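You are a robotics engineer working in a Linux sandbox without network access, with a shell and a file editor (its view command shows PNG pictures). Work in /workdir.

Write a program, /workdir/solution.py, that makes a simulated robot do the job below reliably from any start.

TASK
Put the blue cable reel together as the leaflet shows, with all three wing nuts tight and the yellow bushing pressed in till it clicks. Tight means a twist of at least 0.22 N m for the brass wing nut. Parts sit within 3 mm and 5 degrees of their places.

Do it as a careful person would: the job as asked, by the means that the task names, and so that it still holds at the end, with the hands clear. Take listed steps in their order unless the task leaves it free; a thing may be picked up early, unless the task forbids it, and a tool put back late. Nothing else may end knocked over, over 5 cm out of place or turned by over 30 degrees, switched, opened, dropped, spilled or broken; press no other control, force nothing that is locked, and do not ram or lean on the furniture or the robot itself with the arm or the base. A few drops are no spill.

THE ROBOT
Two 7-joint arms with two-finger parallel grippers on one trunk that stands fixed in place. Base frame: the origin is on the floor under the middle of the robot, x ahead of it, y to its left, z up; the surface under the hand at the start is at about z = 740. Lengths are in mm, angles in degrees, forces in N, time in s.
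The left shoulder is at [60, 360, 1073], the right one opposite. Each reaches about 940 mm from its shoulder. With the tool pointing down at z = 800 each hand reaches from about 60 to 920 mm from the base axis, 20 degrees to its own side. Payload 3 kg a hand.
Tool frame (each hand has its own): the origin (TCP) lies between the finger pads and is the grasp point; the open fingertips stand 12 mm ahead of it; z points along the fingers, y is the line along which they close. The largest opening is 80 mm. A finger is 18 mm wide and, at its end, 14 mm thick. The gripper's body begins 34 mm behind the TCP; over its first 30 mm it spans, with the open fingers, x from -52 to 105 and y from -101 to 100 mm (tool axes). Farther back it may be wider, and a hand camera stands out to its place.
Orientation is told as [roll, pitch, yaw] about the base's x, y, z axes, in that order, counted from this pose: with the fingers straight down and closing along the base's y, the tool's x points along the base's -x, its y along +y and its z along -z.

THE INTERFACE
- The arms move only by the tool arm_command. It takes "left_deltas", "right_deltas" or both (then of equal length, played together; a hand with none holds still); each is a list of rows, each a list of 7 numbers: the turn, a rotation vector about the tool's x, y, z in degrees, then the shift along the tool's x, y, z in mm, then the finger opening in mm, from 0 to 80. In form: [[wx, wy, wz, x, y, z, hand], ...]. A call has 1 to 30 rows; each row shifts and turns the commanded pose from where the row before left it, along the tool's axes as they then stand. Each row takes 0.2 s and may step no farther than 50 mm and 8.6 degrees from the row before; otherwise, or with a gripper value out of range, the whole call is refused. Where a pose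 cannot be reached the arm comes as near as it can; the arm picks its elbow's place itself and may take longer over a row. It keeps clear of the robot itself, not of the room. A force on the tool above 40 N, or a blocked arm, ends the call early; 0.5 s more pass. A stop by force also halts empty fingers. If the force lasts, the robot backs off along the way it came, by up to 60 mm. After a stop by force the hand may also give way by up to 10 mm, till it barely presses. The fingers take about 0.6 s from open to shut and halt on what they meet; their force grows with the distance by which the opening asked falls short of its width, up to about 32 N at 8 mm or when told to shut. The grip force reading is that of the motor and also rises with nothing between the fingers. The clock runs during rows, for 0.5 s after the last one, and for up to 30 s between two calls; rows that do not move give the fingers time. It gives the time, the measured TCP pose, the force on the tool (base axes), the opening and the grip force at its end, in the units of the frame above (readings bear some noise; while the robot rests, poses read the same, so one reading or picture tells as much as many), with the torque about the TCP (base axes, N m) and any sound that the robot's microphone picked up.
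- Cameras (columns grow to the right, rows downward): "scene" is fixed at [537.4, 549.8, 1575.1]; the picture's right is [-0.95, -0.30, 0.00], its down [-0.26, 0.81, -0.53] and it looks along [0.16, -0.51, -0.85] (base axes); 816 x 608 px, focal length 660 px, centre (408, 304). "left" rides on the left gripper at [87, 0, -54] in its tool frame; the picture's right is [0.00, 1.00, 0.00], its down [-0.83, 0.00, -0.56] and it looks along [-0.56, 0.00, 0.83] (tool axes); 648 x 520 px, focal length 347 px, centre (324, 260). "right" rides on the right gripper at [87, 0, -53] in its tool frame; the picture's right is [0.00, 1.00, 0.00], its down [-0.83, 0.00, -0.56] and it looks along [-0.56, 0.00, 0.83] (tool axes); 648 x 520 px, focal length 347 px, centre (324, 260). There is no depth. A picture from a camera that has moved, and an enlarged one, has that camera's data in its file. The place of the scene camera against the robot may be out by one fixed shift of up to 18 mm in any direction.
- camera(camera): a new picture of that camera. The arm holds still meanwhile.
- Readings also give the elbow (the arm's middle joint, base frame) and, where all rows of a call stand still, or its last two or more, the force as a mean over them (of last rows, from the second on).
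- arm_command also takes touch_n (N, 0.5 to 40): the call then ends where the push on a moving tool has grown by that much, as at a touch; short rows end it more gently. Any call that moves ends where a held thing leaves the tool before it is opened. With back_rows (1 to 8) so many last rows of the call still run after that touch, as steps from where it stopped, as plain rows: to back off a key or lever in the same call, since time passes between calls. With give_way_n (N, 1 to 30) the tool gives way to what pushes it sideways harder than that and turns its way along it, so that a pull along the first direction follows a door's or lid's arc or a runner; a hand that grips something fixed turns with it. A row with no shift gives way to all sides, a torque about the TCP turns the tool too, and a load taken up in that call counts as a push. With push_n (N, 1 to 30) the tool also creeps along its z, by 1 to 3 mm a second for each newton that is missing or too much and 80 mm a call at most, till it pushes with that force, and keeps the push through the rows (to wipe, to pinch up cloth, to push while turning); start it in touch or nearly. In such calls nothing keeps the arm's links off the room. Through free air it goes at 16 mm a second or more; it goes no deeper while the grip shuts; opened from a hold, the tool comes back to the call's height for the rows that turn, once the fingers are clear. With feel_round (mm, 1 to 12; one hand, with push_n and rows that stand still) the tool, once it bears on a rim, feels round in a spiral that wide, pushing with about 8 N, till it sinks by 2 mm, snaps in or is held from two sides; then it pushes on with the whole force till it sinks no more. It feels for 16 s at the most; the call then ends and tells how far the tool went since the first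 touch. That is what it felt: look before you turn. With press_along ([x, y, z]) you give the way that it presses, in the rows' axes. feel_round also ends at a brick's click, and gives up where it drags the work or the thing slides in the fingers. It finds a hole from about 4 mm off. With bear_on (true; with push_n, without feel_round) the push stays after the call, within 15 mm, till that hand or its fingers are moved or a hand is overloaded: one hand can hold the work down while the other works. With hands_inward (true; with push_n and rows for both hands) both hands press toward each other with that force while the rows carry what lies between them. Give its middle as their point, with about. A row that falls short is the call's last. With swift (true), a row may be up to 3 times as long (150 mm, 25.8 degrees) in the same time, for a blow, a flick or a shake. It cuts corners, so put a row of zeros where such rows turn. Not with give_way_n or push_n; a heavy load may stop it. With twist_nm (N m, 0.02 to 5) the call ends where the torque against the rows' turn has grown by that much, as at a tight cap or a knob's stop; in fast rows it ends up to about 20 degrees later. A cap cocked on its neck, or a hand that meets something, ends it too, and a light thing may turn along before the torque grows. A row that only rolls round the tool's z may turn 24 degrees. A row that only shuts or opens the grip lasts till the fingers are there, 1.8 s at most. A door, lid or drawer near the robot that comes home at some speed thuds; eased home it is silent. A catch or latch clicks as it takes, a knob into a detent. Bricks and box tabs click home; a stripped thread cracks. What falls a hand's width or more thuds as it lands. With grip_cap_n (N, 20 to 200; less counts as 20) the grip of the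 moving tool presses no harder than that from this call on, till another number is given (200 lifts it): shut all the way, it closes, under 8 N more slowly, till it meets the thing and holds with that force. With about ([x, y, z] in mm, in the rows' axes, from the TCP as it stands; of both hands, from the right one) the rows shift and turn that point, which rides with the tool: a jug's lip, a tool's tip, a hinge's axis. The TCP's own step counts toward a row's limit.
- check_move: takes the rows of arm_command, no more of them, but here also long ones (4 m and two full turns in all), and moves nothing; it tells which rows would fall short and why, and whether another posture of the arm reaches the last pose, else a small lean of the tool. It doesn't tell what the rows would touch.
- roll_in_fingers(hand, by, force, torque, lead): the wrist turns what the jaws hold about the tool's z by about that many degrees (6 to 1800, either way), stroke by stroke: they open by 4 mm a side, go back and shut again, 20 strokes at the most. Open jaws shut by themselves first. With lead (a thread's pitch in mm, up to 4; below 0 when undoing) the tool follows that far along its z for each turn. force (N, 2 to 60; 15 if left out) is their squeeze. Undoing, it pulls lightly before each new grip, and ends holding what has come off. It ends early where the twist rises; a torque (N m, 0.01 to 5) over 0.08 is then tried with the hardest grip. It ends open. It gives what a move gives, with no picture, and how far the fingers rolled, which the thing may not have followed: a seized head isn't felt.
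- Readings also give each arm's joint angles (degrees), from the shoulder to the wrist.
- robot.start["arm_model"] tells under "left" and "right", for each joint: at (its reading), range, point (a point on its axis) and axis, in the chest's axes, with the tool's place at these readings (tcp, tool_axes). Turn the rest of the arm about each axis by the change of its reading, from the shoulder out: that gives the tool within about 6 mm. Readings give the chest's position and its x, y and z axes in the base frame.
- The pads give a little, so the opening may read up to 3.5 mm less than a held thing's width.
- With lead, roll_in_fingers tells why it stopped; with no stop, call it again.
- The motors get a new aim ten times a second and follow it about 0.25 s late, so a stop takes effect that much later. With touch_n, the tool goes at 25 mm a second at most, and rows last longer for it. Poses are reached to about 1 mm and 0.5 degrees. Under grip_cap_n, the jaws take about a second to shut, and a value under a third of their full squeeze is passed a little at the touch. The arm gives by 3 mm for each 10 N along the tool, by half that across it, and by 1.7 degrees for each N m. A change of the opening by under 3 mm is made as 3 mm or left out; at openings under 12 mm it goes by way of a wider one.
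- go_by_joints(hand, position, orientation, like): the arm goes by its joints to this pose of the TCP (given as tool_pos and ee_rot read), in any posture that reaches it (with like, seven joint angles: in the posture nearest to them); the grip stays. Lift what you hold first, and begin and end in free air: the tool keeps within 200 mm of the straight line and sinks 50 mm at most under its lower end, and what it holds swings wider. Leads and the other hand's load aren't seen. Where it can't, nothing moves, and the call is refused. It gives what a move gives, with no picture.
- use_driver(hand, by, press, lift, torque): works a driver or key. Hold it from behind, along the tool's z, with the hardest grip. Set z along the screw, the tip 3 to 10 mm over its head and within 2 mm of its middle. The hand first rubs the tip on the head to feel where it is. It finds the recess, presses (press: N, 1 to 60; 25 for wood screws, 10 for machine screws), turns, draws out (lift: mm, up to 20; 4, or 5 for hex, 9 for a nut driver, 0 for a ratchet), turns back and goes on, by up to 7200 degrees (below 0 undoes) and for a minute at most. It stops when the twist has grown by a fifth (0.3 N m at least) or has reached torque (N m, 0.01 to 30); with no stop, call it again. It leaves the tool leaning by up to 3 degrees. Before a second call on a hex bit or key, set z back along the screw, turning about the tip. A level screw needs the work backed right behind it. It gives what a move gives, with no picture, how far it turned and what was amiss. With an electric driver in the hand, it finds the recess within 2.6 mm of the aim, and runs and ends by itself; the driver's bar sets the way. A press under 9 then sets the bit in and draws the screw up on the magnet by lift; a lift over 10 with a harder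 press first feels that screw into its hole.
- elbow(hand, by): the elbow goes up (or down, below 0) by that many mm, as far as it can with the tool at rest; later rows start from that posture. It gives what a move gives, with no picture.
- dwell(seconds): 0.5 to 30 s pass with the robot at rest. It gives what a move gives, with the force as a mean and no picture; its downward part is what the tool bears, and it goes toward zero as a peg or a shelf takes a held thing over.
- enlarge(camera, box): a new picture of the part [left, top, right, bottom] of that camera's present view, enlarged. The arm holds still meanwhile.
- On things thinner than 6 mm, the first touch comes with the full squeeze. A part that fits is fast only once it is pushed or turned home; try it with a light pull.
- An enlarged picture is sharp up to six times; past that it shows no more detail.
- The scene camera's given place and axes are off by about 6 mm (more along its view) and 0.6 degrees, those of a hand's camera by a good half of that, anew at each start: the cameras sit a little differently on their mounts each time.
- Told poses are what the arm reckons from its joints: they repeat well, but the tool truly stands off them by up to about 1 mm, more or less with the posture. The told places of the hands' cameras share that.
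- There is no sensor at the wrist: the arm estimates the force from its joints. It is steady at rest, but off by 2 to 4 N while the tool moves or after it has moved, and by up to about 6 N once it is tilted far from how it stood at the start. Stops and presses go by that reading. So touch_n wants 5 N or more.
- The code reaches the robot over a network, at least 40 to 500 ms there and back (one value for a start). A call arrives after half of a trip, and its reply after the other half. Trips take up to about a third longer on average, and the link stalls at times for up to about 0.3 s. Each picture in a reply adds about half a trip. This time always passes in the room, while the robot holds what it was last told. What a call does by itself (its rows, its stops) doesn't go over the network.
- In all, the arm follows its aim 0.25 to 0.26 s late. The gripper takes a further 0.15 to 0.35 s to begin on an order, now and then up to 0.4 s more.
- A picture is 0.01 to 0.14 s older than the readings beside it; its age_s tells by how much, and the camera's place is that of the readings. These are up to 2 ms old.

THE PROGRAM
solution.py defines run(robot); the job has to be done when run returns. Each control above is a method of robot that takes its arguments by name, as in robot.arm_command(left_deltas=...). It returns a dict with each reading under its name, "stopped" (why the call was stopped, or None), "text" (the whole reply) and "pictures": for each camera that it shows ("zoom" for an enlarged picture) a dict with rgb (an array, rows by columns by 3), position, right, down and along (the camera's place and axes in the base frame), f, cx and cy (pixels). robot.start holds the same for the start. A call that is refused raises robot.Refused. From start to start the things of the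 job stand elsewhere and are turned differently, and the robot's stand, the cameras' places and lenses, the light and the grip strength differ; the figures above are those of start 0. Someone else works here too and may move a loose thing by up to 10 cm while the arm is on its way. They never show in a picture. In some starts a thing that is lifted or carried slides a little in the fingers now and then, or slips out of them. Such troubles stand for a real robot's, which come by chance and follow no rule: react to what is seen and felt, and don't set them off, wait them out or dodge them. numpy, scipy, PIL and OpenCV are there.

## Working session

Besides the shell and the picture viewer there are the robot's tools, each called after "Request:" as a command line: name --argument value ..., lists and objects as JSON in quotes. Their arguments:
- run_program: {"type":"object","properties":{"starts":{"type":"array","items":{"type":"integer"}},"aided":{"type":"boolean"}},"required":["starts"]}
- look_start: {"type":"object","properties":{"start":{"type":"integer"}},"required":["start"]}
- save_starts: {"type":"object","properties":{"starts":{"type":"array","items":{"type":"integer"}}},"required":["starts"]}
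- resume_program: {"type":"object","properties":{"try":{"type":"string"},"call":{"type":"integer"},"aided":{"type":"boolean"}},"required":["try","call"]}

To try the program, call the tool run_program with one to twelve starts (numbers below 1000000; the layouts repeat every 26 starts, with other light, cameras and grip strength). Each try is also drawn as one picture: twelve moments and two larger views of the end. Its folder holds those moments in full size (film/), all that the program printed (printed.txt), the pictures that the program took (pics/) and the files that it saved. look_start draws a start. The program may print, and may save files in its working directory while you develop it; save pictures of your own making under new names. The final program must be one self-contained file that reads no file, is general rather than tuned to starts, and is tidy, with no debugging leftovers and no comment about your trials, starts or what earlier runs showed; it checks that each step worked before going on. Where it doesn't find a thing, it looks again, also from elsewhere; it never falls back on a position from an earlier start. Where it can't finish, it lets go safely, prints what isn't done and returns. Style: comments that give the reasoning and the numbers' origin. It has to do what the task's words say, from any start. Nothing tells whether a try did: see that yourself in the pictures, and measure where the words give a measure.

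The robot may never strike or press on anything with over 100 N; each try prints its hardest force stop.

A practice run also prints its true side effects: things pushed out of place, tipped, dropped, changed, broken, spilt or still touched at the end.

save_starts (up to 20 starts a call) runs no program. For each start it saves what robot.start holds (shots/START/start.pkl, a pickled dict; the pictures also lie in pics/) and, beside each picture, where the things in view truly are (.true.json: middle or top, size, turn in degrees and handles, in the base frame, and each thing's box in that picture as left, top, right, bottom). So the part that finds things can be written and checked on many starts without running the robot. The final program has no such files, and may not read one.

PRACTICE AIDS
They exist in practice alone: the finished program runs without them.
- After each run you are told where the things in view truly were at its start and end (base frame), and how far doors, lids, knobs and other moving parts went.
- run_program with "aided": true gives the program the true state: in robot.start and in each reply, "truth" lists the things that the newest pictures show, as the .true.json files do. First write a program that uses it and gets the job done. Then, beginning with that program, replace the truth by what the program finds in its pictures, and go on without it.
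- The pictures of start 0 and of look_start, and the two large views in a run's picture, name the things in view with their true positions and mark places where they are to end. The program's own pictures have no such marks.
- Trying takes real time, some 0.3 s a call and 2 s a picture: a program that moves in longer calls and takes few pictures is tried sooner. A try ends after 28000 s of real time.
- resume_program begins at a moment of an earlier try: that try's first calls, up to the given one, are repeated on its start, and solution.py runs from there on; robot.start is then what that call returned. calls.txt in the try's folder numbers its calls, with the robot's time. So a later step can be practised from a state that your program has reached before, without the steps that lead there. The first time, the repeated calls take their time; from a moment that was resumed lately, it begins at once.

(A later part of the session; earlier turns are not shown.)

```bash
cd /workdir; sed -n 600,1001p src/e_job.py
```

```text
                return
            arm.set_grip(hold.opening)
        arm.go(tool @ nudge(z=-back))
        raise Astray(thing)

    def free_spots(self, arm, thing):
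        """Places on this arm's side of the table with room all round, the best first."""
        outlines = [(footprint(part, pose), 130 if part is LowerFlange else 60) for part, pose in self.obstacles(thing)]

        def cost(place):
            gaps = [norm(points - place[:2, 3], axis=1).min() - thing.part.radius - room for points, room in outlines]
            return apart(place, thing.pose) - 10 * min(*gaps, 0) + 10 * max(apart(place, arm.shoulder) - REACH + 40, 0)

        near = int(BRINK + max(thing.part.radius, thing.part.height / 3))
        # The closed reel may have been slid aside for the moment, and has to get back to the middle.
        inner = 210 if self.seats(UpperFlange) else 60
        places = [upright((x, y * arm.outward), TABLE) for x in range(near, 860, 15) for y in range(inner, 480, 15)]
        return distinct(sorted(places, key=cost), 70)[:3]

    def set_down(self, arm, pose):
        """Carries what is held to a pose on the table, lowers it by touch and lets go."""
        arm.carry(pose, self.obstacles(arm.thing))
        tool = pose @ inv(arm.held)
        arm.move(nudge(z=12) @ tool, step=10, touch_n=8)
        arm.move(nudge(z=-12) @ tool, step=3, touch_n=6)
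        back = approach(arm.thing.part, arm.hold)
        arm.set_grip(arm.hold.opening)
        arm.go(arm.aim @ nudge(z=-back), step=10)

    def stand_free(self, thing, fitter):
        """Stands a thing that lies, is hemmed in or is far off where that arm can take it, or gets nearer to that."""
        part = thing.part
        # A grip that has failed twice is not tried again until the thing lies elsewhere.
        sides = (thing.pose[1, 3], -thing.pose[1, 3]) if thing.misses < 2 else ()
        for (angle, attitudes), side in itertools.product(rests(part), sides):
            arm = self.arm_on(side)
            spots = self.free_spots(arm, thing)
            if part.height < 25 and self.seats(UpperFlange) and angle < 45:
                # The brink of the reel is in reach of both hands, and there they can lean far beside a low part.
                spots += [upright(self.reel[:3, 3] + 95 * unit(way * arm.outward), DECK) for way in (60, 100, 140)]
            spots = [spot for spot in spots if apart(spot, fitter.shoulder) < REACH - 20] or spots
            targets = [spot @ nudge(rz=yaw) @ attitude
                       for spot, yaw, attitude in itertools.product(spots, around(12), attitudes)]
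            hold, target = self.choose_hold(arm, thing, all_holds(part), targets)
            if hold:
                self.grip(arm, thing, hold)
                self.set_down(arm, target)
                return
        self.drag_free(thing)

    def ways_out(self, arm, thing):
        """Level shifts that get a thing to where it can be gripped, the best first."""
        obstacles = self.obstacles(thing)
        relief, points = Relief(obstacles), apply(thing.pose, cloud(thing.part)[:300])
        middle = points.mean(0)
        grips = [(thing.pose @ hold.pose, hold.opening) for hold in all_holds(thing.part)]
        grips = [(tool, opening) for tool, opening in grips if tilt(tool) < 25 and is_clear(tool, opening, ())]
        grips = grips[::len(grips) // 25 + 1]

        def crowding(shifts):
            moved = points + shifts[:, None]
            return np.clip(relief.heights[relief.cells(moved)] - moved[..., 2], 0, 10).mean()

        def is_free(tool, opening):
            return arm.stretch(tool) < 0 and all(is_clear(nudge(z=z) @ tool, opening, obstacles, 6) for z in (0, 40))

        def cost(way):
            """What it runs into on the way; then what is round it, how far off it is and whether it can be gripped."""
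            return (3 * crowding(np.linspace(0, way, 12)) + norm(way) / 1000 + crowding(way + grid(30, 15) - 8 * UP)
                    + max(apart(nudge(*middle + way), arm.shoulder) - (REACH - 130), 0) / 100
                    + (not any(is_free(nudge(*way) @ tool, opening) for tool, opening in grips)))

        # The thing has to stay well within the table.
        return sorted((way for length in (35, 70, 110, 160) for way in length * unit(around(16))
                       if (middle + way)[0] > BRINK + 20 and abs(middle + way)[1] < 480), key=cost)

    def drag_free(self, thing):
        """Slides a thing that leaves no room for the fingers, with their tips pressed on top of it."""
        obstacles, points = self.obstacles(thing), apply(thing.pose, cloud(thing.part))
        top = points.mean(0)
        arm = self.arm_on(top[1])
        bearing = heading(top - arm.shoulder[:3, 3])
        if thing.part is UpperFlange:
            top -= 90 * unit(bearing)       # it has a hole in its middle
        top[2] = points[norm(points[:, :2] - top[:2], axis=1) < 15, 2].max()
        # Leaning, the hand reaches further or past a neighbour; it then touches with its 18 mm wide fingertips' rim.
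        tools = [hand_pose(top + 9 * np.sin(np.radians(lean)) * UP, yaw, lean * unit(yaw - 90)) @ nudge(z=-FINGERTIP)
                 for lean in (0, 25, -25, 42, -42) for yaw in bearing + around(24)]
        tools = [tool for tool in sorted(tools, key=lambda tool: 10 * tilt(tool) + abs(arm.wrist(tool)))
                 if arm.stretch(tool) < 8 and all(is_clear(nudge(z=z) @ tool, 14, obstacles, 2) for z in (0, 60))]
        for way, tool in itertools.product(self.ways_out(arm, thing), tools):
            if (all(is_clear(nudge(*way * part) @ tool, 14, obstacles, 2) for part in (0.33, 0.67, 1))
                    and arm.reaches(nudge(z=100) @ tool, tool, nudge(*way) @ tool)):
                arm.travel(nudge(z=12) @ tool, grip=14)
                arm.move(nudge(z=-8) @ tool, step=3, touch_n=5)
                arm.move(nudge(*way) @ arm.aim, step=6, push_n=6, press_along=arm.downward())
                arm.rise()
                thing.pose, thing.misses = nudge(*way) @ thing.pose, 0
                return
        raise Stuck(f"no way to grip the {thing.part.name}")

    def take(self, side, thing, seats):
        """Picks a thing up so that it can go to one of the seats. Returns the arm and that seat."""
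        self.busy = thing
        for _ in range(6):
            arm = self.arm_on(side)
            hold, target = self.choose_hold(arm, thing, fitting_holds(thing.part), [self.reel @ seat for seat in seats])
            if hold:
                self.grip(arm, thing, hold)
                return arm, inv(self.reel) @ target
            # With the fingers on the table, the hand's body is lower than the closed reel, and spans 105 mm.
            if self.seats(UpperFlange) and thing not in self.riders() and apart(thing.pose, self.reel) < 225:
                self.slide_reel(thing)
            self.stand_free(thing, arm)
            self.find_again(thing)
            if self.seats(UpperFlange) and tilt(thing.pose) < 5 and apart(self.best_place(), self.reel) > 30:
                self.slide_reel()
        raise Stuck(f"no way to grip the {thing.part.name}")

    def free_hands(self):
        """Stands what is held on the table and lifts both hands, a leaning one last."""
        for arm in sorted(self.arms, key=lambda arm: tilt(arm.pose)):
            if thing := arm.thing:
                foot = at_height(thing.pose, lowest(thing.part, thing.pose))
                self.set_down(arm, nudge(*(self.free_spots(arm, thing)[0] - foot)[:3, 3]) @ thing.pose)
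            arm.rise()

    def recover(self):
        """After a mishap: frees the hands, and finds the thing concerned and the reel anew."""
        self.free_hands()
        if self.busy in self.loose:
            self.find_again(self.busy)
        self.look_at_reel(self.inner_arm())
        if self.is_badly_placed():
            self.slide_reel()

    # ---- putting a part in its place

    @staticmethod
    def see_held(arm):
        """A picture, in which the held part is found: it can slide and swing between the pads."""
        view = arm.look()
        if abs(arm.width - arm.hold.width) > 4:
            raise Astray(arm.thing)
        pose, share = locate_held(arm.thing.part, view, arm.thing.pose)
        if share > 0.4:
            arm.thing.pose, arm.held = pose, inv(arm.pose) @ pose
        return view

    def bring(self, arm, wait):
        """Carries the held part to a pose in the reel's frame and looks at both. Returns the picture."""
        for _ in range(3):
            if apart(arm.thing.pose, self.reel @ wait) > 25 or (arm.thing.pose - self.reel @ wait)[2, 3] > 50:
                arm.carry(self.reel @ wait, self.obstacles(arm.thing))
            arm.move(self.reel @ wait @ inv(arm.held), step=10, rest=2, touch_n=8)
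            view = self.see_held(arm)
            # The upper flange hides the reel, which was looked at just before; a nut is aimed at its rod alone.
            if arm.thing.part in (UpperFlange, Nut) or self.see_reel(view, close=True):
                return view
            self.look_at_reel(arm)
        raise Stuck("lost sight of the reel")

    def lower(self, arm, seat, entry, touch):
        """Lowers the held part by touch from entry mm over its seat. Returns how high it stays."""
        tool = self.reel @ seat @ inv(arm.held)
        # First across, then down in two stages, each of which makes up for the miss of the one before.
        for height in (max((arm.aim - tool)[2, 3], entry + 6), entry + 3, -8):
            if arm.move(nudge(z=height) @ tool, step=4, rest=1, touch_n=touch)["stopped"]:
                break
        return (arm.pose - tool)[2, 3]

    def insert(self, arm, seat, wait, entry, touch=6):
        """Sets the held part in its seat. wait: where to look at both; entry: the height at which they meet."""
        knack = self.knack[arm.thing.part]
        # The seats have about 1 mm of play. The reel's turn is seen less well than its place, so a
        # stave mostly misses along its groove, the seat's y.
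        for shift in np.array([(0, 0), (0, 1.4), (0, -1.4), (0, 0), (1.3, 0), (-1.3, 0), (0, 2.5), (0, -2.5)]):
            self.bring(arm, seat @ wait)
            if -5 < self.lower(arm, seat @ nudge(*knack + shift), entry, touch) < 2.5:
                # Much of a miss is the camera's, and will be the same for the next part of this kind.
                knack += shift / 2
                return
            arm.go(at_height(arm.aim, (self.reel @ seat @ inv(arm.held))[2, 3] + wait[2, 3]), step=6)
        raise Astray(arm.thing)

    def note_fitted(self, thing, seat):
        self.loose.remove(thing)
        self.fitted.append((thing.part, seat))

    def let_go(self, arm, seat):
        """Opens just enough to keep off the neighbours, and looks whether all is in its place."""
        self.note_fitted(arm.thing, seat)
        arm.set_grip(arm.width + 12)
        arm.go(nudge(z=22) @ arm.aim, step=8)
        self.check_reel(arm)

    # ---- the leaflet's steps

    def fit_tube(self):
        tube = self.things(Tube)[0]
        arm, seat = self.take(tube.pose[1, 3], tube, SEATS[Tube])
        # The spigot stands 13 mm proud of the tube's seat.
        self.insert(arm, seat, nudge(z=21), 13)
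        self.let_go(arm, seat)

    def next_slot(self, also_taken=()):
        """A free slot beside the staves that are in, and the turn that makes it face the comb."""
        free, taken = self.free_seats(Stave, also_taken), [*self.seats(Stave), *also_taken]
        beside = [slot for slot in free if any(apart(slot, other) < 80 for other in taken)] or free
        # Of two equal turns, the one that draws the hand in is the better.
        return min(((slot, wrap(60 * self.stave_side - heading((self.reel @ slot)[:3, 0]))) for slot in beside),
                   key=lambda item: abs(item[1] - 20 * self.stave_side * bool(also_taken)), default=(None, None))

    def turn_reel(self, arm, slot):
        """By the stave that has just gone in, turns the reel until the next slot faces the comb.

        After the last one, two rods are turned to the side that has two wing nuts.
        """
        turn = self.next_slot([slot])[1]
        if turn is None:
            side, inward = np.sign(np.median([nut.pose[1, 3] for nut in self.things(Nut)])), 20 * self.stave_side
            turn = wrap(-90 * side - heading(self.reel[:3, 0]) - inward, 120) + inward
        # As the staves leave the comb there is more room for the reel; it is eased there on the way.
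        shift = (self.best_place() - self.reel)[:3, 3]
        shift *= 15 / max(norm(shift), 15)
        tool, turn = arm.pose, np.clip(turn, -75, 75)
        way = [nudge(*shift * part) @ about(self.reel[:3, 3], turn * part) @ tool for part in np.arange(1, 13) / 12]
        if arm.reaches(way[-1]):
            arm.move(*way, touch_n=14)
            self.follow_hand(arm, tool)

    def fit_stave(self):
        """Each stave goes in beside the last, so the leaflet's three neighbours come first."""
        stave = min(self.things(Stave), key=lambda thing: apart(thing.pose, self.reel) + 3 * tilt(thing.pose))
        arm, slot = self.take(self.stave_side, stave, [self.next_slot()[0]])
        # It comes in from outside, where its slanting sides leave room, 9 mm over the groove's floor.
        self.insert(arm, slot, nudge(x=20, z=17), 9)
        self.turn_reel(arm, slot)
        self.let_go(arm, slot)

    def fit_upper_flange(self):
        flange = self.things(UpperFlange)[0]
        self.look_at_reel(self.arm_on(flange.pose[1, 3]))
        arm, seat = self.take(flange.pose[1, 3], flange, SEATS[UpperFlange])
        # The rods' tips meet its underside 19 mm before it seats.
        self.insert(arm, seat, nudge(z=32), 20, touch=8)
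        self.let_go(arm, seat)
        if self.seats(UpperFlange) and self.is_badly_placed():
            self.slide_reel()

    def hold_reel(self, holder, rod):
        """Presses the reel down with shut fingers, leaning away from the hand that turns a nut on that rod.

        Returns the pose by which the hand can leave again.
        """
        centre = at_height(self.reel, DECK)[:3, 3]
        # At least 130 degrees round from the rod the two hands clear each other.
        angles = [angle for angle in around(36) if abs(wrap(angle - heading(rod - centre[:2]))) >= 130]
        for angle in sorted(angles, key=lambda angle: abs(wrap(angle - 95 * holder.outward))):
            tool = hand_pose(centre + 96 * unit(angle) + 14 * UP, angle + 180, 38 * unit(angle + 90))
            outside = nudge(*60 * unit(angle)) @ at_height(tool, 975)
            if holder.reaches(outside, tool):
                holder.travel(outside, grip=0)
                holder.go(nudge(z=12) @ tool, rest=1)
                if holder.move(nudge(z=-12) @ tool, step=3, touch_n=6)["stopped"]:
                    # With 15 N near the rim, friction holds well over the 1 N m that a nut gets at most.
                    holder.move(rest=4, push_n=15, bear_on=True, press_along=holder.downward())
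                    return outside
        raise Stuck("the other hand cannot hold the reel")

    def start_nut(self, arm, seat):
        """Sets the held nut on its rod, whose tip then reaches 5 mm into it, and gives it half a turn."""
        for _ in range(4):
            view = self.bring(arm, nudge(z=26) @ seat)
            goal = at_height(self.reel @ seat, TABLE)
            rod, share = locate(Rod, view, goal, 7, 0, [(Nut, arm.thing.pose)])
            if share < SURE[Rod]:
                self.look_at_reel(arm)
                continue
            self.reel = nudge(*(rod - goal)[:2, 3]) @ self.reel
            if self.lower(arm, seat, 11, 5) > 9:
                arm.move(rest=3, push_n=4, feel_round=2)
            if 3 < (arm.thing.pose - self.reel @ seat)[2, 3] < 9:
                # A light push lets the thread catch.
                arm.move(*[about(arm.thing.pose[:3, 3], -angle) @ arm.aim for angle in range(30, 181, 30)], push_n=3)
                return
            arm.go(nudge(z=20) @ arm.aim, step=6)
        raise Astray(arm.thing)

    def is_on_rod(self, nut, seat):
        x, y, z = (inv(self.reel @ seat) @ nut.pose)[:3, 3]
        return np.hypot(x, y) < 6 and -4 < z < 10 and nut.pose[2, 2] > 0.95

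    def fit_nut(self):
        pairs = itertools.product(sorted(self.things(Nut), key=lambda thing: thing.pose[1, 3]),
                                  sorted(self.free_seats(Nut), key=lambda seat: (self.reel @ seat)[1, 3]))
        # A nut that a mishap has left on its rod must not be pulled at.
        nut, seat = min(pairs, key=lambda pair: not self.is_on_rod(*pair))
        self.busy, side = nut, (self.reel @ seat - self.reel)[1, 3]
        arm = self.arm_on(side)
        # Over strokes that start at this yaw the camera stays on the side away from the other hand.
        first = 95 - 90 * arm.outward
        if self.is_on_rod(nut, seat):
            winding = Winding(arm, nut, first)
            winding.take_up()
        else:
            self.look_at_reel(arm)
            seat = seat @ nudge(rz=first + 6 - heading(self.reel[:3, 0]))
            arm, seat = self.take(side, nut, [seat, seat @ nudge(rz=180)])
            if abs(wrap(yaw_and_lean(self.reel @ seat @ arm.hold.pose)[0] - first)) > 90:
                seat = seat @ nudge(rz=180)
            self.start_nut(arm, seat)
            winding = Winding(arm, nut, first)
            winding.run_down()
        holder = self.right if arm is self.left else self.left
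        outside = self.hold_reel(holder, winding.rod)
        tight = winding.tighten()
        holder.go(nudge(z=15) @ holder.aim, outside)
        if not tight:
            raise Astray(nut)
        self.note_fitted(nut, upright(seat[:2, 3], DECK - TABLE, heading((inv(self.reel) @ nut.pose)[:3, 0])))

    def press_home(self, arm, bushing, seat):
        """Presses on the bushing's cap until it clicks."""
        tool = hand_pose(apply(self.reel @ seat, (Bushing.height + FINGERTIP) * UP), yaw_and_lean(arm.pose)[0])
        # The arm was measured to give by 0.65 mm a newton. Short steps add 4 N each, up to the robot's
        # own stop at 40 N; long ones overrun that stop by up to 12 N, for the stiffest fit of 45 N.
        for step in (2.5, 8, 8):
            if arm.clicked:
                break
            arm.go(nudge(z=10) @ tool, step=6)
            # Opened by 22 mm, the fingertips bear on the cap on both sides of its bore.
            arm.set_grip(22)
            arm.move(nudge(z=-6) @ tool, step=2, touch_n=6)
            if abs(arm.pose - tool)[2, 3] > 4:
                raise Astray(bushing)
            for _ in range(int(40 / step)):
                if arm.clicked or arm.press(step):
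                    break
        if not arm.clicked:
            raise Stuck("the bushing does not click")

    def fit_bushing(self):
        bushing = self.things(Bushing)[0]
        self.look_at_reel(self.arm_on(bushing.pose[1, 3]))
        arm, seat = self.take(bushing.pose[1, 3], bushing, SEATS[Bushing])
        arm.clicked = False
        # Set in the collar it rests 1 mm over its seat, with its cap 12 mm over its foot.
        self.insert(arm, nudge(z=1) @ seat, nudge(z=22), 11)
        arm.set_grip(arm.width + 12)
        self.press_home(arm, bushing, seat)
        self.note_fitted(bushing, seat)
        arm.rise()

    def remaining(self):
        """The parts still to be fitted, in the leaflet's order, each with its step."""
        order = ((Tube, 1, self.fit_tube), (Stave, 6, self.fit_stave), (UpperFlange, 1, self.fit_upper_flange),
                 (Nut, 3, self.fit_nut), (Bushing, 1, self.fit_bushing))
        return [(part, step) for part, count, step in order for _ in range(count - len(self.seats(part)))]

    def assemble(self):
        self.get_ready()
        # A part that slips or is moved is an everyday matter; being stuck gets three more tries in all.
        patience = {Astray: 18, Stuck: 3}
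        upset = False
        while self.remaining():
            try:
                if upset:
                    self.recover()
                upset = False
                self.remaining()[0][1]()
            except (Astray, Stuck) as mishap:
                upset, self.busy = True, getattr(mishap, "thing", self.busy)
                patience[type(mishap)] -= 1
                if patience[type(mishap)] < 0:
                    raise
        # A bushing that has clicked must not be pulled at again, so this last look is only for the report.
        arm = self.inner_arm()
        if not any(self.is_seated(self.look_at_reel(arm, yaw * arm.outward), *self.fitted[-1]) for yaw in (0, -70)):
            raise Stuck("the bushing has clicked, but is not seen in its place")

    def withdraw(self):
        """Takes the hands away. What is still held is let go only once it rests on something."""
        with contextlib.suppress(Stuck, Astray):
            self.free_hands()
        for arm in self.arms:
            with contextlib.suppress(Stuck, Astray):
                if arm.thing:
                    arm.move(at_height(arm.aim, TABLE), step=5, touch_n=6)
                    arm.set_grip(arm.hold.opening)
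                arm.park()


def run(robot):
    job = Assembly(robot)
    try:
        job.assemble()
        print("The reel is together.")
    except Exception as reason:     # whatever it is, the hands have to be taken away and the state told
        undone = ", ".join(part.name for part, _ in job.remaining()) or "nothing"
        print(f"Stopped: {reason}. Not fitted: {undone}.")
    job.withdraw()
```

```bash
cd /workdir; cat dev/story.sh; cat dev/seg.sh; cat dev/sum.sh; cat dev/x_drop.py; cat dev/wrap.py | head -120
```

```text
#!/bin/bash
# story.sh RUN_startK FROM [TO]: events of a log
awk -v a=$2 -v b=${3:-99999} '/^[0-9]+ /{n=$1} n>=a&&n<=b{print n": "$0}' /workdir/runs/$1*/log.txt | grep -E "SLID|FORCED|FOUND|STUCK|ASTRAY|HOLD|thud|limit|(drag|sweep)_free.*(touch|limit)" | sed -E 's/; the commanded.*//; s/ f \[[^]]*\]//; s/ q7.* r[0-9]+//; s/stops so far: [0-9]+, the hardest at [0-9]+ N//; s/wing nut/nut/; s/the nut goes astray//; s/\.[0-9]+( |\]|$)/\1/g; s/\. / /g; s/  */ /g; s/line \[.fit_[a-z]*., /[/; s/ERR \[[^]]*\] y\S+//; s/'"'"'//g' | cut -c1-${W:-150}
#!/bin/bash
# seg.sh RUN FROM TO [grep -v pattern]: calls FROM..TO of a log, shortened
awk -v a=$2 -v b=$3 '/^[0-9]+ /{n=$1} n>=a&&n<=b' /workdir/runs/$1*/log.txt | grep -vE "${4:-hold_reel}" | sed 's/stopped in row [0-9]* ([a-z ]*)://; s/; the commanded.*//; s/ q7.* r[0-9]\+//; s/<fit_nut//; s/(.lange., \[[^]]*\], [-0-9.]*, [0-9]*),//; s/.g nut., //g; s/  */ /g' | if [ -n "$FORCE" ]; then cat; else sed 's/ f \[[^]]*\]//'; fi | cut -c1-${W:-170}
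#!/bin/bash
# sum.sh RUN: the short story of a run
for f in $(ls /workdir/runs/$1*/log.txt); do echo "#### $f"
grep -hE "STRAIGHTEN|SLID|FORCED|FOUND|STUCK|ASTRAY|Stopped|DROP|thud|crack|drag_free<|check |snap|out of reach|force on the tool|Error" $f | sed 's/; the commanded.*//; s/ f \[[^]]*\]//; s/stops so far.* N//' | cut -c1-${W:-170} | head -${N:-24}
grep -hE "HOLD" $f | sed -E 's/ *HOLD (.)[a-z]* .*(...) cost ([0-9]+) w[0-9]+ lean ([0-9]+) -> ([0-9]+).*/\1:\2:\3:\4/' | tr '\n' ' '; echo
grep -hE "^== STATE" $f | awk '{printf "%s:%s ",$3,$4}' | sed 's/fit_//g'; echo
python3 - $f <<'P'
import re,sys
L=open(sys.argv[1]).read().split('\n'); out=[]; prev=None
for l in L:
    m=re.match(r'(\d+) (.) (?:tighten|run_down)\S* \[(.*?)\] y(\S+) .* m(\S+) w (\S+)',l)
    if m:
        c=(m[1],float(m[4]),float(m[5]),float(m[6]))
        if prev and prev[3]<17 and c[3]>23 and int(c[0])==int(prev[0])+1: out.append('%s:%.2f/w%.1f/y%d'%(c[0],prev[2]-c[2],prev[3],prev[1]))
        prev=c
print('twists',*out)
print('min shares',{k:min([float(m[1]) for l in L if (m:=re.search(k+r' \[\d+\] (\S+)',l))] or [9]) for k in('is_seated<check_reel stave','see_reel<bring lower flange','see_reel<bring upper flange')},'lowers',sum('lower<' in l and 'touch' in l for l in L))
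P
done
# stress: lets nuts and the bushing fall on their way
_carry=Arm.carry
_drops=collections.Counter()
def _carry2(s,goal,obstacles):
    t=s.thing; who=_who()
    if t.part is not Nut or 'bring' not in who or _drops[id(t)]>=1+(s.side=='left'): return _carry(s,goal,obstacles)
    _drops[id(t)]+=1
    rng=np.random.default_rng(int(abs(t.pose[0,3]*1000)))
    reel=obstacles[0][1]; way=(t.pose-reel)[:3,3]; way[2]=0
    far=rng.uniform(85,220) if t.part is Nut else rng.uniform(120,220)
    at=upright(reel[:3,3]+far*unit(heading(way)*1.0+rng.uniform(-45,10)*np.sign(way[1])),DECK+rng.uniform(20,35),heading(t.pose[:3,0]))
    if s.stretch(at@inv(s.held))>0: at=upright(reel[:3,3]+far*unit(heading(way)),DECK+25,heading(t.pose[:3,0]))
    _carry(s,at,obstacles); _log('FORCED',_d(at),'far %.0f'%far)
    s.thing=None; s.move(grip=s.hold.opening+15,rest=5); raise Astray(t)
Arm.carry=_carry2
_sr=Assembly.slide_reel
def _slide(s,c=None):
    a=s.reel; _sr(s,c); _log('    SLID',c and _d(c.pose),_d(a),'->',_d(s.reel))
Assembly.slide_reel=_slide
TRUTH=0


# ================= DEV WRAPPER =================
import pickle as _pk, sys as _sys, traceback as _tb, time as _time
np.set_printoptions(precision=1,suppress=True,linewidth=220)
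_LOG=open('log.txt','w'); _print=print
def _log(*a): _print(*a,file=_LOG,flush=True)
def print(*a): _print(*a); _log(*a)
_T0=_time.time()
_S=dict(n=0,truth={},views=[],fits=[])
_NAMES={'lower flange':'lower reel flange','upper flange':'upper reel flange','axle tube':'axle tube','stave':'barrel stave','wing nut':'brass wing nut','bushing':'axle bushing'}
def _d(T): return '%s y%.1f t%.1f'%(T[:3,3],heading(T[:3,0]),tilt(T))
def _who(k=2):
    f=_sys._getframe(k); out=[]
    while f and len(out)<2:
        n=f.f_code.co_name
        if n not in('move','go','command','set_grip','rise','travel','<listcomp>','<lambda>','w','look','<genexpr>') and not n.startswith('_'): out.append(n)
        f=f.f_back
    return '<'.join(out)
class _Robot:
    def __init__(s,r): s.r=r; s.start=r.start; s.Refused=r.Refused
    def __getattr__(s,name):
        def w(**kw):
            r=getattr(s.r,name)(**kw); _S['n']+=1; _S['last']=r
            if name=='camera':
                _S['truth']=r.get('truth',[])
                if not _S['views']: _log('camera keys',list(r))
            if name=='arm_command' and 'crack' in r['text']: _print('CRACK',_S['n'])
            if name=='check_move' and 'fall short' in r['text']: _log(_S['n'],'check',_who(),r['text'][:130].replace('\n',' '))
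            return r
        return w
_cmd=Arm.command
def _command(s,rows,**kw):
    r=_cmd(s,rows,**kw)
    extra=[l for l in r['text'].split('\n') if not l.startswith(('t:','left_','right_','chest','left joints','right joints'))]
    y,l=yaw_and_lean(s.pose)
    if 'thud' in r['text'] or 'left the tool' in r['text']: _print('DROP',_S['n'],_who(),s.pose[:3,3])
    extra=[e.replace('the force on the tool changed by as much as was asked','touch').replace('; the commanded pose is now the measured one','') for e in extra]
    _log(_S['n'],s.side[0],_who(),s.pose[:3,3],'y%.1f l%.1f'%(y,norm(l)),'f',np.array(r[s.side+'_force']),'m%.2f'%r[s.side+'_ft_torque'][2],'w',s.width,'g',s.squeeze,'q7 %s'%','.join('%d'%q for q in r[s.side+'_joint angles']),'t%d r%d'%(r['t'],_time.time()-_T0),' '.join(extra)[:260])
    return r
Arm.command=_command
_look=Arm.look
def _lk(s):
    v=_look(s); v.n=_S['n']; v.truth=_S['truth']
    _S['views'].append(dict(n=v.n,side=s.side,tool=v.tool,opening=v.opening,truth=v.truth,who=_who(),mount=s.mount,lens=s.lens)); return v
Arm.look=_lk
def _err(part,T,v):
    ts=[t for t in getattr(v,'truth',[]) if t['name']==_NAMES.get(part.name)]
    if not ts: return ''
    c=apply(T,np.array([-3.9 if part is Stave else 0,0,part.height/2])); t=min(ts,key=lambda t:norm(c-t['centre']))
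    ye=wrap(heading(T[:3,0])-t['yaw']-(90 if part is Stave else 0),part.symmetry) if part.symmetry else 0
    return 'ERR %s y%.1f truetilt %s'%(c-t['centre'],ye,t.get('tilt'))
_fit=fit
def fit(part,view,pose,sigma,others=(),frame=None):
    T,sh=_fit(part,view,pose,sigma,others,frame); who=_who(); views=[view]
    if _S['fits'] and _S['fits'][-1]['views']==[view.n] and abs(_S['fits'][-1]['T']-T).max()<.3: return T,sh
    _S['fits'].append(dict(part=part.name,views=[v.n for v in views],T=T,T0=pose,share=sh,who=who,others=[(p.name,q) for p,q in others]))
    if 'detect' not in who and 'guesses' not in who: _log('    fit',who,part.name,[v.n for v in views],'%.2f'%sh,_d(T),_err(part,T,views[-1]),('inhand %s %s'%((inv(frame)@T)[:3,3],turn_of(inv(frame)@T@inv(pose)@frame)) if frame is not None else ''))
    return T,sh
_fa=Assembly.find_again
def _find_again(s,t):
    _fa(s,t); _log('    FOUND',t.part.name,_d(t.pose),'z2 %.2f xup %.2f'%(t.pose[2,2],t.pose[2,0]),_err(t.part,t.pose,type('v',(),dict(truth=_S['truth']))))
Assembly.find_again=_find_again
_fall=fit_all
def fit_all(part,views,pose,others):
    T,sh=_fall(part,views,pose,others); _S['fits'].append(dict(part=part.name,views=[v.n for v in views],T=T,T0=pose,share=sh,who='all',others=[(p.name,q) for p,q in others]))
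    if sh>.45: _log('      all',part.name,'%.2f'%sh,_d(T),_err(part,T,views[-1]))
    return T,sh
_ch=Assembly.choose_hold
def _choose_hold(s,arm,t,holds,targets):
    h,T=_ch(s,arm,t,holds,targets)
    if h: _log('    HOLD',arm.side,t.part.name,'cost %.0f w%.0f lean %.0f -> %.0f'%(h.cost,h.width,tilt(t.pose@h.pose),tilt(T@h.pose)),_d(T))
    return h,T
Assembly.choose_hold=_choose_hold
_cal=calibrate
def calibrate(views,pose):
    T,sh=_cal(views,pose); m=views[0].arm.mount
    _log('    CAL',views[0].arm.side,'%.2f'%sh,m[:3,3],np.round(turn_of(m),2).tolist(),_d(T),_err(LowerFlange,T,views[-1])); _S['mount_'+views[0].arm.side]=m
    return T,sh
_run=run
def _save(job,name):
    _S.setdefault('states',{})[_S['n']]=dict(name=name,reel=job.reel,fitted=[(p.name,q) for p,q in job.fitted],loose=[(t.part.name,t.pose) for t in job.loose],mounts=[a.mount for a in job.arms],grips=[a.grip for a in job.arms],extra={k:v for k,v in vars(job).items() if k=='stave_side'})
    _log('== STATE',_S['n'],name)
def _load(job,st):
    P={p.name:p for p in(LowerFlange,UpperFlange,Tube,Stave,Nut,Bushing,Comb)}
    job.reel=np.array(st['reel']); job.fitted=[(P[p],np.array(q)) for p,q in st['fitted']]; job.loose=[Thing(P[p],np.array(q)) for p,q in st['loose']]
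    for a,m,g in zip(job.arms,st['mounts'],st['grips']): a.mount=np.array(m); a.doubt=.3; a.grip=g; _S['mount_'+a.side]=a.mount
    for k,v in st['extra'].items(): setattr(job,k,v)
for _n in('get_ready','fit_tube','fit_stave','fit_upper_flange','fit_nut','fit_bushing','recover'):
    def _mk(f,n=_n):
        def g(s,*a):
            try: r=f(s,*a)
            except Astray as e:
                _log('!! ASTRAY',n,e,_d(e.thing.pose),'line',[x.name for x in _tb.extract_tb(e.__traceback__)][1:]); _print('astray',_S['n'],n,e); _save(s,'astray %d'%s.loose.index(e.thing)); raise
            except Stuck as e:
                _log('!! STUCK',n,e,'line',[x.name for x in _tb.extract_tb(e.__traceback__)][1:]); _print('stuck',_S['n'],n,e); _save(s,'stuck'); raise
            except Exception: print(_tb.format_exc()[-700:]); raise
            _save(s,n); return r
        g.__name__='_g'; return g
    setattr(Assembly,_n,_mk(getattr(Assembly,_n)))
def _resume(robot,st):
    job=Assembly(robot); _load(job,st)
    job.get_ready=lambda: None
    return job
def _truth(arm,*names):
    v=arm.look(); _log('   TRUE',[(t['name'][-5:],t['centre'],t['yaw'],t.get('tilt')) for t in v.truth if any(n in t['name'] for n in names)]); return v
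_sg=Arm.set_grip
def _set_grip(s,o):
    _sg(s,o)
    if o==24 and globals().get('TRUTH',1) and s.robot.start.get('truth'): _truth(s,'wing nut','upper')
Arm.set_grip=_set_grip
def run(robot):
    for side in('left','right'):
        if side not in robot.start['pictures']: robot.start['pictures'][side]=robot.camera(camera=side)['pictures'][side]
    try: globals().get('experiment',_run)(_Robot(robot))
    except Exception: print(_tb.format_exc()[-700:])
    _S.pop('last',None); _pk.dump(_S,open('log.pkl','wb'))
_st=Arm.straighten
def _straighten(s):
    q=s.joints; _st(s); _log('   STRAIGHTEN',s.side,_S['n'],q,'->',s.joints)
```

```bash
cd /workdir; N=8 W=150 dev/sum.sh 061 | head -120
```

```text
#### /workdir/runs/061_start162/log.txt
    SLID None [751.5  42.5 740. ] y29.7 t0.0 -> [719.2  18.4 740. ] y28.1 t0.0
   STRAIGHTEN left 205 [40.5, -22.9, -45.7, 147.0, -20.9, 51.4, 10.6] -> [-2.3, -19.7, -3.1, 144.5, -1.4, 55.1, -4.3]
   STRAIGHTEN right 235 [-52.9, 27.1, 68.3, 126.4, -34.4, 48.4, -81.6] -> [-2.4, -19.7, -3.0, 144.4, -1.1, 55.3, -4.6]
FORCED [ 601.4 -138.   885.2] y-60.9 t0.0 far 203
244 r bring<start_nut [ 601.8 -137.6  901.1] y119.0 l0.0 m-0.25 w 44.7 g 0.1 q7 18,19,4,119,-2,41,-95 t458 r714 heard: thud, thud, thud, thud
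!! ASTRAY fit_nut the wing nut goes astray [ 602.2 -138.1  885.7] y-61.0 t0.1 line ['fit_nut', 'start_nut', 'bring', '_carry2']
245 r free_hands<recover [ 601.3 -136.8  929.4] y119.1 l0.0 m-0.01 w 44.7 g 0.0 q7 17,16,4,118,-1,44,-95 t459 r715 heard: thud, thud
!! STUCK recover lost the wing nut line ['recover', '_find_again', 'find_again']
l:ube:0:0 l:ave:0:0 l:ave:0:0 l:ave:78:8 l:ave:0:0 l:ave:0:0 l:ave:0:0 r:nge:0:0 r:nut:0:0 
50:get_ready 70:tube 92:stave 114:stave 136:stave 158:stave 180:stave 202:stave 228:upper_flange 244:astray 311:stuck 388:stuck 465:stuck 548:stuck 
twists
min shares {'is_seated<check_reel stave': 0.82, 'see_reel<bring lower flange': 0.79, 'see_reel<bring upper flange': 9} lowers 8
#### /workdir/runs/061_start163/log.txt
   STRAIGHTEN left 18 [0.6, 59.5, 49.3, 58.1, -42.1, 78.2, -148.2] -> [-2.7, -19.6, -2.7, 144.3, -0.9, 55.4, -4.8]
    SLID None [748.1   7.  740. ] y34.5 t0.0 -> [719.6   2.6 740. ] y36.1 t0.0
   STRAIGHTEN right 212 [-28.3, 50.5, 45.1, 77.6, -36.4, 66.7, -41.4] -> [-2.3, -19.7, -3.0, 144.5, -1.3, 55.1, -4.4]
FORCED [ 682.1 -191.9  884.2] y-87.1 t0.0 far 194
243 r bring<start_nut [ 681.8 -191.3  899.9] y92.9 l0.3 m0.10 w 44.8 g 0.0 q7 10,28,4,105,-3,46,-75 t507 r751 heard: thud
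!! ASTRAY fit_nut the wing nut goes astray [ 681.9 -191.6  884.1] y-87.1 t0.3 line ['fit_nut', 'start_nut', 'bring', '_carry2']
    FOUND wing nut [ 681.7 -192.1  740. ] y-86.9 t0.0 z2 1.00 xup 0.00 ERR [-0.3  0.9  0.5] y0.1 truetilt 0
   STRAIGHTEN left 323 [70.2, 48.7, -56.2, 82.5, 41.3, 71.0, 9.6] -> [-2.0, -19.6, -3.4, 144.4, -1.4, 55.3, -4.6]
l:ube:0:0 l:ave:0:0 l:ave:0:0 l:ave:0:0 l:ave:198:10 l:ave:0:0 l:ave:0:0 r:nge:0:0 r:nut:0:0 r:nut:0:0 l:nut:0:0 l:nut:0:0 l:nut:0:0 l:nut:0:0 l:nut:0:0 l:nut:0:0 l:nut:0:0 l:nut:0:0 l:nut:0:0 r:ing:0:0 
52:get_ready 72:tube 94:stave 116:stave 138:stave 160:stave 182:stave 204:stave 230:upper_flange 243:astray 254:recover 319:nut 336:astray 347:recover 409:astray 420:recover 433:astray 444:recover 507:nut 524:astray 535:recover 603:astray 614:recover 674:nut 710:bushing 
twists 302:0.07/w16.3/y-24 312:0.60/w13.4/y144 316:0.97/w13.6/y2 490:-0.01/w16.7/y-134 499:0.09/w12.8/y155 504:0.38/w13.1/y-106 671:0.49/w13.4/y-177
min shares {'is_seated<check_reel stave': 0.76, 'see_reel<bring lower flange': 0.72, 'see_reel<bring upper flange': 0.89} lowers 13
#### /workdir/runs/061_start164/log.txt
    SLID None [728.5  26.7 740. ] y38.8 t0.0 -> [706.1  18.4 740. ] y40.2 t0.0
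   STRAIGHTEN right 210 [-24.3, 53.9, 46.5, 72.6, -38.9, 69.4, -46.5] -> [-2.4, -19.6, -2.9, 144.3, -1.2, 55.3, -4.5]
FORCED [ 628.5 -143.1  878.1] y-58.0 t0.0 far 179
241 r bring<start_nut [ 627.8 -141.8  893.2] y122.0 l0.1 m-0.03 w 44.5 g 0.0 q7 10,23,11,114,-6,42,-96 t448 r730 heard: thud
!! ASTRAY fit_nut the wing nut goes astray [ 628.2 -142.6  878.3] y-58.0 t0.0 line ['fit_nut', 'start_nut', 'bring', '_carry2']
    FOUND wing nut [ 628.6 -142.7  740. ] y122.0 t0.0 z2 1.00 xup 0.00 ERR [-0.4  0.3  0.5] y1.0 truetilt 0
    SLID [ 628.6 -142.7  740. ] y122.0 t0.0 [704.9  18.3 740. ] y27.7 t0.0 -> [670.4  83.8 740. ] y28.3 t0.0
   STRAIGHTEN right 288 [61.3, 34.2, -52.3, 101.2, 30.8, 60.1, 37.8] -> [-2.1, -19.7, -3.3, 144.5, -1.2, 55.1, -4.7]
l:ube:0:0 l:ave:0:0 l:ave:0:0 l:ave:60:3 l:ave:0:0 l:ave:0:0 l:ave:0:0 r:nge:0:0 r:nut:0:0 r:nut:0:0 r:nut:0:0 l:nut:0:0 l:nut:65:0 l:nut:0:0 l:nut:0:0 l:nut:0:0 l:nut:0:0 l:nut:0:0 l:nut:0:0 l:nut:0:0 l:nut:0:0 r:ing:0:0 
50:get_ready 70:tube 92:stave 114:stave 136:stave 158:stave 180:stave 202:stave 228:upper_flange 241:astray 252:recover 372:nut 389:astray 400:recover 450:astray 461:recover 577:nut 591:astray 602:recover 670:astray 681:recover 709:astray 738:recover 799:nut 828:bushing 
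twists 352:0.64/w13.3/y58 356:0.00/w12.9/y56 360:0.33/w13.3/y-15 365:0.37/w13.3/y162 369:0.87/w15.3/y138 564:0.15/w16.7/y155 574:0.47/w13.6/y-177 786:0.20/w15.6/y155 796:0.53/w13.6/y-177
min shares {'is_seated<check_reel stave': 0.77, 'see_reel<bring lower flange': 0.74, 'see_reel<bring upper flange': 0.95} lowers 12
#### /workdir/runs/061_start165/log.txt
    SLID None [739.4  19.4 740. ] y41.2 t0.0 -> [712.5   6.8 740. ] y43.0 t0.0
   STRAIGHTEN right 42 [3.6, 58.4, 47.5, 58.9, -40.1, 77.1, -146.2] -> [-2.7, -19.9, -2.7, 144.8, -1.1, 54.8, -4.4]
FORCED [ 642.7 -148.6  881.7] y59.9 t0.0 far 170
241 r bring<start_nut [ 641.5 -148.4  897.4] y59.9 l0.4 m-0.04 w 44.9 g 0.2 q7 9,25,11,111,-7,43,-34 t434 r683 heard: thud
!! ASTRAY fit_nut the wing nut goes astray [ 641.7 -148.2  881.4] y59.9 t0.1 line ['fit_nut', 'start_nut', 'bring', '_carry2']
    FOUND wing nut [ 641.6 -148.2  740. ] y60.7 t0.0 z2 1.00 xup 0.00 ERR [-0.4 -0.2  0.5] y-0.3 truetilt 0
    SLID [ 641.6 -148.2  740. ] y60.7 t0.0 [710.6   6.6 740. ] y27.7 t0.0 -> [670.1  84.  740. ] y28.1 t0.0
    FOUND wing nut [ 691.3 -210.   740. ] y-118.2 t0.0 z2 1.00 xup -0.00 ERR [0.3 0.  0.5] y0.8 truetilt 0
l:ube:0:0 l:ave:0:0 l:ave:0:0 l:ave:0:0 l:ave:0:0 l:ave:78:8 l:ave:0:0 r:nge:0:0 r:nut:0:0 r:nut:0:0 r:nut:0:0 l:nut:0:0 l:nut:202:7 
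53:get_ready 73:tube 95:stave 117:stave 139:stave 161:stave 183:stave 205:stave 228:upper_flange 241:astray 252:recover 372:nut 389:astray 416:recover 439:astray 505:recover 577:stuck 587:recover 593:stuck 603:recover 609:stuck 619:recover 625:stuck 
twists 365:0.53/w13.9/y110 369:0.69/w14.5/y2
min shares {'is_seated<check_reel stave': 0.76, 'see_reel<bring lower flange': 0.7, 'see_reel<bring upper flange': 9} lowers 9
#### /workdir/runs/061_start166/log.txt
    SLID None [708.9 -21.3 740. ] y31.1 t0.0 -> [708.8 -21.  740. ] y31.0 t0.0
   STRAIGHTEN right 30 [3.1, 57.8, 45.1, 58.3, -38.0, 77.0, -148.7] -> [-2.5, -19.6, -2.8, 144.3, -1.1, 55.3, -4.5]
FORCED [ 649.1 -133.3  876.7] y89.2 t0.0 far 127
229 r bring<start_nut [ 648.9 -133.1  892. ] y89.2 l0.1 m0.11 w 44.9 g 0.0 q7 7,27,14,108,-9,44,-61 t433 r674 heard: thud
!! ASTRAY fit_nut the wing nut goes astray [ 648.9 -133.5  876.7] y89.2 t0.1 line ['fit_nut', 'start_nut', 'bring', '_carry2']
!! STUCK recover lost the wing nut line ['recover', '_find_again', 'find_again']
!! STUCK recover lost the wing nut line ['recover', '_find_again', 'find_again']
   STRAIGHTEN left 418 [-18.8, 45.3, 50.4, 83.5, -36.0, 68.3, -73.3] -> [-2.1, -19.6, -3.3, 144.3, -1.2, 55.4, -4.6]
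l:ube:0:0 l:ave:0:0 l:ave:0:0 l:ave:60:3 l:ave:0:0 l:ave:0:0 l:ave:0:0 r:nge:0:0 r:nut:0:0 
41:get_ready 61:tube 83:stave 105:stave 127:stave 149:stave 171:stave 193:stave 216:upper_flange 229:astray 312:stuck 386:stuck 471:stuck 545:stuck 
twists
min shares {'is_seated<check_reel stave': 0.8, 'see_reel<bring lower flange': 0.69, 'see_reel<bring upper flange': 9} lowers 8
#### /workdir/runs/061_start167/log.txt
    SLID None [751.2  31.  740. ] y29.6 t0.0 -> [716.8   5.8 740. ] y24.6 t0.0
   STRAIGHTEN right 233 [-49.9, 27.9, 60.0, 120.3, -31.9, 49.7, -69.7] -> [-2.4, -19.7, -3.0, 144.4, -0.9, 55.2, -4.5]
FORCED [ 717.5 -193.5  882.8] y-82.8 t0.0 far 202
242 r bring<start_nut [ 717.  -193.1  899.1] y97.2 l0.2 m-0.06 w 44.5 g 0.1 q7 12,33,2,96,-1,49,-81 t455 r733 heard: thud
!! ASTRAY fit_nut the wing nut goes astray [ 717.  -193.6  883. ] y-82.8 t0.1 line ['fit_nut', 'start_nut', 'bring', '_carry2']
    FOUND wing nut [ 716.8 -193.5  740. ] y-83.8 t0.0 z2 1.00 xup 0.00 ERR [-0.2  0.5  0.5] y-0.8 truetilt 0
   STRAIGHTEN left 326 [66.7, 45.1, -50.4, 83.3, 35.9, 68.9, 11.6] -> [-1.9, -19.9, -3.4, 144.6, -1.5, 54.9, -4.1]
FORCED [740.2 118.8 885.3] y56.9 t0.0 far 117
l:ube:0:0 l:ave:0:0 l:ave:0:0 l:ave:138:9 l:ave:0:0 l:ave:0:0 l:ave:0:0 r:nge:0:0 r:nut:0:0 r:nut:0:0 l:nut:0:0 l:nut:0:0 l:nut:0:0 l:nut:0:0 l:nut:0:0 l:nut:0:0 l:nut:0:0 r:ing:0:0 
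50:get_ready 70:tube 92:stave 114:stave 136:stave 158:stave 180:stave 202:stave 226:upper_flange 242:astray 253:recover 322:nut 339:astray 350:recover 363:astray 374:recover 490:nut 505:astray 516:recover 529:astray 540:recover 604:nut 664:bushing 
twists 301:0.08/w15.6/y-24 311:0.20/w12.9/y96 315:0.28/w13.3/y24 319:0.42/w13.3/y13 477:0.11/w15.3/y155 487:0.70/w13.9/y-166 587:0.20/w16.0/y155 597:0.25/w13.3/y-162 601:0.67/w13.9/y168
min shares {'is_seated<check_reel stave': 0.74, 'see_reel<bring lower flange': 0.81, 'see_reel<bring upper flange': 0.69} lowers 17
#### /workdir/runs/061_start168/log.txt
    SLID None [730.8  21.8 740. ] y17.0 t0.0 -> [720.3  -0.5 740. ] y15.5 t0.0
   STRAIGHTEN right 232 [-61.4, 24.9, 72.1, 130.1, -33.3, 46.7, -71.7] -> [-2.4, -19.5, -3.0, 144.3, -1.2, 55.4, -4.5]
FORCED [ 648.  -175.6  874.9] y-74.2 t0.0 far 188
241 r bring<start_nut [ 647.6 -175.5  890.1] y105.8 l0.2 m0.03 w 44.7 g 0.1 q7 16,24,1,112,-1,42,-87 t458 r716 heard: thud
!! ASTRAY fit_nut the wing nut goes astray [ 647.6 -175.5  874.5] y-74.2 t0.0 line ['fit_nut', 'start_nut', 'bring', '_carry2']
    FOUND wing nut [ 648.6 -175.9  740. ] y-72.7 t0.0 z2 1.00 xup 0.00 ERR [0.6 0.1 0.5] y1.3 truetilt 0
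   STRAIGHTEN left 324 [66.7, 46.6, -51.2, 81.5, 37.0, 69.6, 11.5] -> [-2.0, -19.6, -3.4, 144.3, -1.1, 55.4, -4.5]
FORCED [681.5 205.8 885.9] y81.9 t0.0 far 211
l:ube:0:0 l:ave:0:0 l:ave:0:0 l:ave:0:0 l:ave:0:0 l:ave:0:0 l:ave:0:0 r:nge:0:0 r:nut:0:0 r:nut:180:0 l:nut:0:0 l:nut:0:0 l:nut:0:0 l:nut:0:0 l:nut:168:53 
50:get_ready 70:tube 92:stave 114:stave 136:stave 158:stave 180:stave 202:stave 225:upper_flange 241:astray 252:recover 320:nut 337:astray 348:recover 361:astray 372:recover 434:nut 448:astray 459:recover 490:astray 507:recover 626:stuck 636:recover 755:stuck 765:recover 881:stuck 891:recover 1022:stuck 
twists 309:0.07/w12.8/y98 313:0.44/w13.2/y59 317:0.35/w13.0/y15 431:0.51/w13.4/y-177
min shares {'is_seated<check_reel stave': 0.74, 'see_reel<bring lower flange': 0.75, 'see_reel<bring upper flange': 9} lowers 10
#### /workdir/runs/061_start182/log.txt
    SLID None [765.2   8.  740. ] y19.1 t0.0 -> [720.    1.5 740. ] y21.7 t0.0
   STRAIGHTEN right 42 [2.8, 58.4, 47.1, 58.7, -39.8, 76.9, -147.5] -> [-2.1, -19.6, -3.2, 144.4, -1.3, 55.3, -4.4]
FORCED [ 750.3 -147.2  885. ] y71.1 t0.0 far 151
241 r bring<start_nut [ 750.2 -146.7  900.1] y71.1 l0.3 m0.03 w 44.6 g 0.1 q7 9,41,9,83,-7,55,-49 t453 r690 heard: thud
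!! ASTRAY fit_nut the wing nut goes astray [ 750.4 -147.2  884.5] y71.1 t0.3 line ['fit_nut', 'start_nut', 'bring', '_carry2']
    FOUND wing nut [ 750.  -147.5  740. ] y72.6 t0.0 z2 1.00 xup 0.00 ERR [-0.   0.5  0.5] y0.6 truetilt 0
    SLID [ 750.  -147.5  740. ] y72.6 t0.0 [712.5  -1.3 740. ] y27.2 t0.0 -> [670.3  59.9 740. ] y29.2 t0.0
    FOUND wing nut [ 751.9 -210.   740. ] y59.7 t0.0 z2 1.00 xup 0.00 ERR [-0.1  0.   0.5] y-0.3 truetilt 0
l:ube:0:0 l:ave:0:0 l:ave:0:0 l:ave:30:0 l:ave:0:0 l:ave:0:0 l:ave:0:0 r:nge:0:0 r:nut:0:0 r:nut:0:0 r:nut:0:0 l:nut:0:0 l:nut:0:0 l:nut:0:0 l:nut:0:0 l:nut:0:0 l:nut:0:0 l:nut:0:0 r:ing:0:0 
53:get_ready 73:tube 95:stave 117:stave 139:stave 161:stave 183:stave 205:stave 228:upper_flange 241:astray 252:recover 356:nut 373:astray 384:recover 434:astray 445:recover 512:nut 530:astray 541:recover 554:astray 565:recover 625:nut 652:bushing 
twists 339:0.17/w15.5/y-24 349:0.25/w13.0/y31 353:0.62/w13.7/y14 500:0.05/w13.0/y155 505:0.30/w13.3/y-107 509:0.58/w13.7/y-134 622:0.70/w13.3/y-176
min shares {'is_seated<check_reel stave': 0.73, 'see_reel<bring lower flange': 0.8, 'see_reel<bring upper flange': 0.88} lowers 12
#### /workdir/runs/061_start183/log.txt
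    SLID None [786.6  23.  740. ] y17.7 t0.0 -> [712.8  13.7 740. ] y25.6 t0.0
   STRAIGHTEN right 54 [3.5, 58.5, 47.3, 58.7, -40.1, 77.2, -146.4] -> [-3.9, -19.7, -1.6, 144.5, -0.6, 55.2, -4.8]
FORCED [631.9 -31.3 874.1] y-88.2 t0.0 far 93
!! ASTRAY fit_nut the wing nut goes astray [631.6 -31.  873.7] y-88.2 t0.0 line ['fit_nut', 'start_nut', 'bring', '_carry2']
    FOUND wing nut [630.9 -31.5 851. ] y-85.1 t0.0 z2 1.00 xup 0.00 ERR [-0.1  0.5  0.5] y1.9 truetilt 0
   STRAIGHTEN left 378 [71.1, 43.1, -55.0, 90.2, 37.3, 66.9, 8.3] -> [-1.9, -19.7, -3.5, 144.4, -1.4, 55.2, -4.3]
FORCED [620.5 182.8 875.4] y53.6 t0.0 far 172
391 l bring<start_nut [620.3 182.8 891.4] y-126.4 l0.0 m-0.06 w 44.7 g 0.1 q7 -4,22,22,118,-12,40,-100 t800 r1493 heard: thud
l:ube:0:0 l:ave:0:0 l:ave:0:0 l:ave:0:0 l:ave:0:0 l:ave:0:0 l:ave:0:0 r:nge:0:0 r:nut:0:0 r:nut:0:0 l:nut:0:0 l:nut:0:0 l:nut:0:0 l:nut:90:0 l:nut:0:0 l:nut:0:0 l:nut:0:0 
65:get_ready 85:tube 107:stave 129:stave 175:stave 197:stave 219:stave 253:stave 277:upper_flange 290:astray 301:recover 374:nut 391:astray 402:recover 470:astray 481:recover 583:nut 597:astray 608:recover 621:astray 696:stuck 765:stuck 834:stuck 914:stuck 
twists 348:0.09/w15.3/y-24 358:0.04/w13.2/y65 362:0.09/w13.2/y9 366:0.71/w14.7/y-20 570:0.09/w15.0/y155 580:0.51/w14.1/y-177
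min shares {'is_seated<check_reel stave': 0.78, 'see_reel<bring lower flange': 0.58, 'see_reel<bring upper flange': 9} lowers 16
#### /workdir/runs/061_start184/log.txt
    SLID None [726.6  17.7 740. ] y21.9 t0.0 -> [712.    5.3 740. ] y20.9 t0.0
   STRAIGHTEN right 232 [-39.3, 31.4, 55.9, 114.0, -33.2, 51.9, -35.9] -> [-2.4, -19.7, -2.9, 144.4, -1.2, 55.2, -4.5]
```

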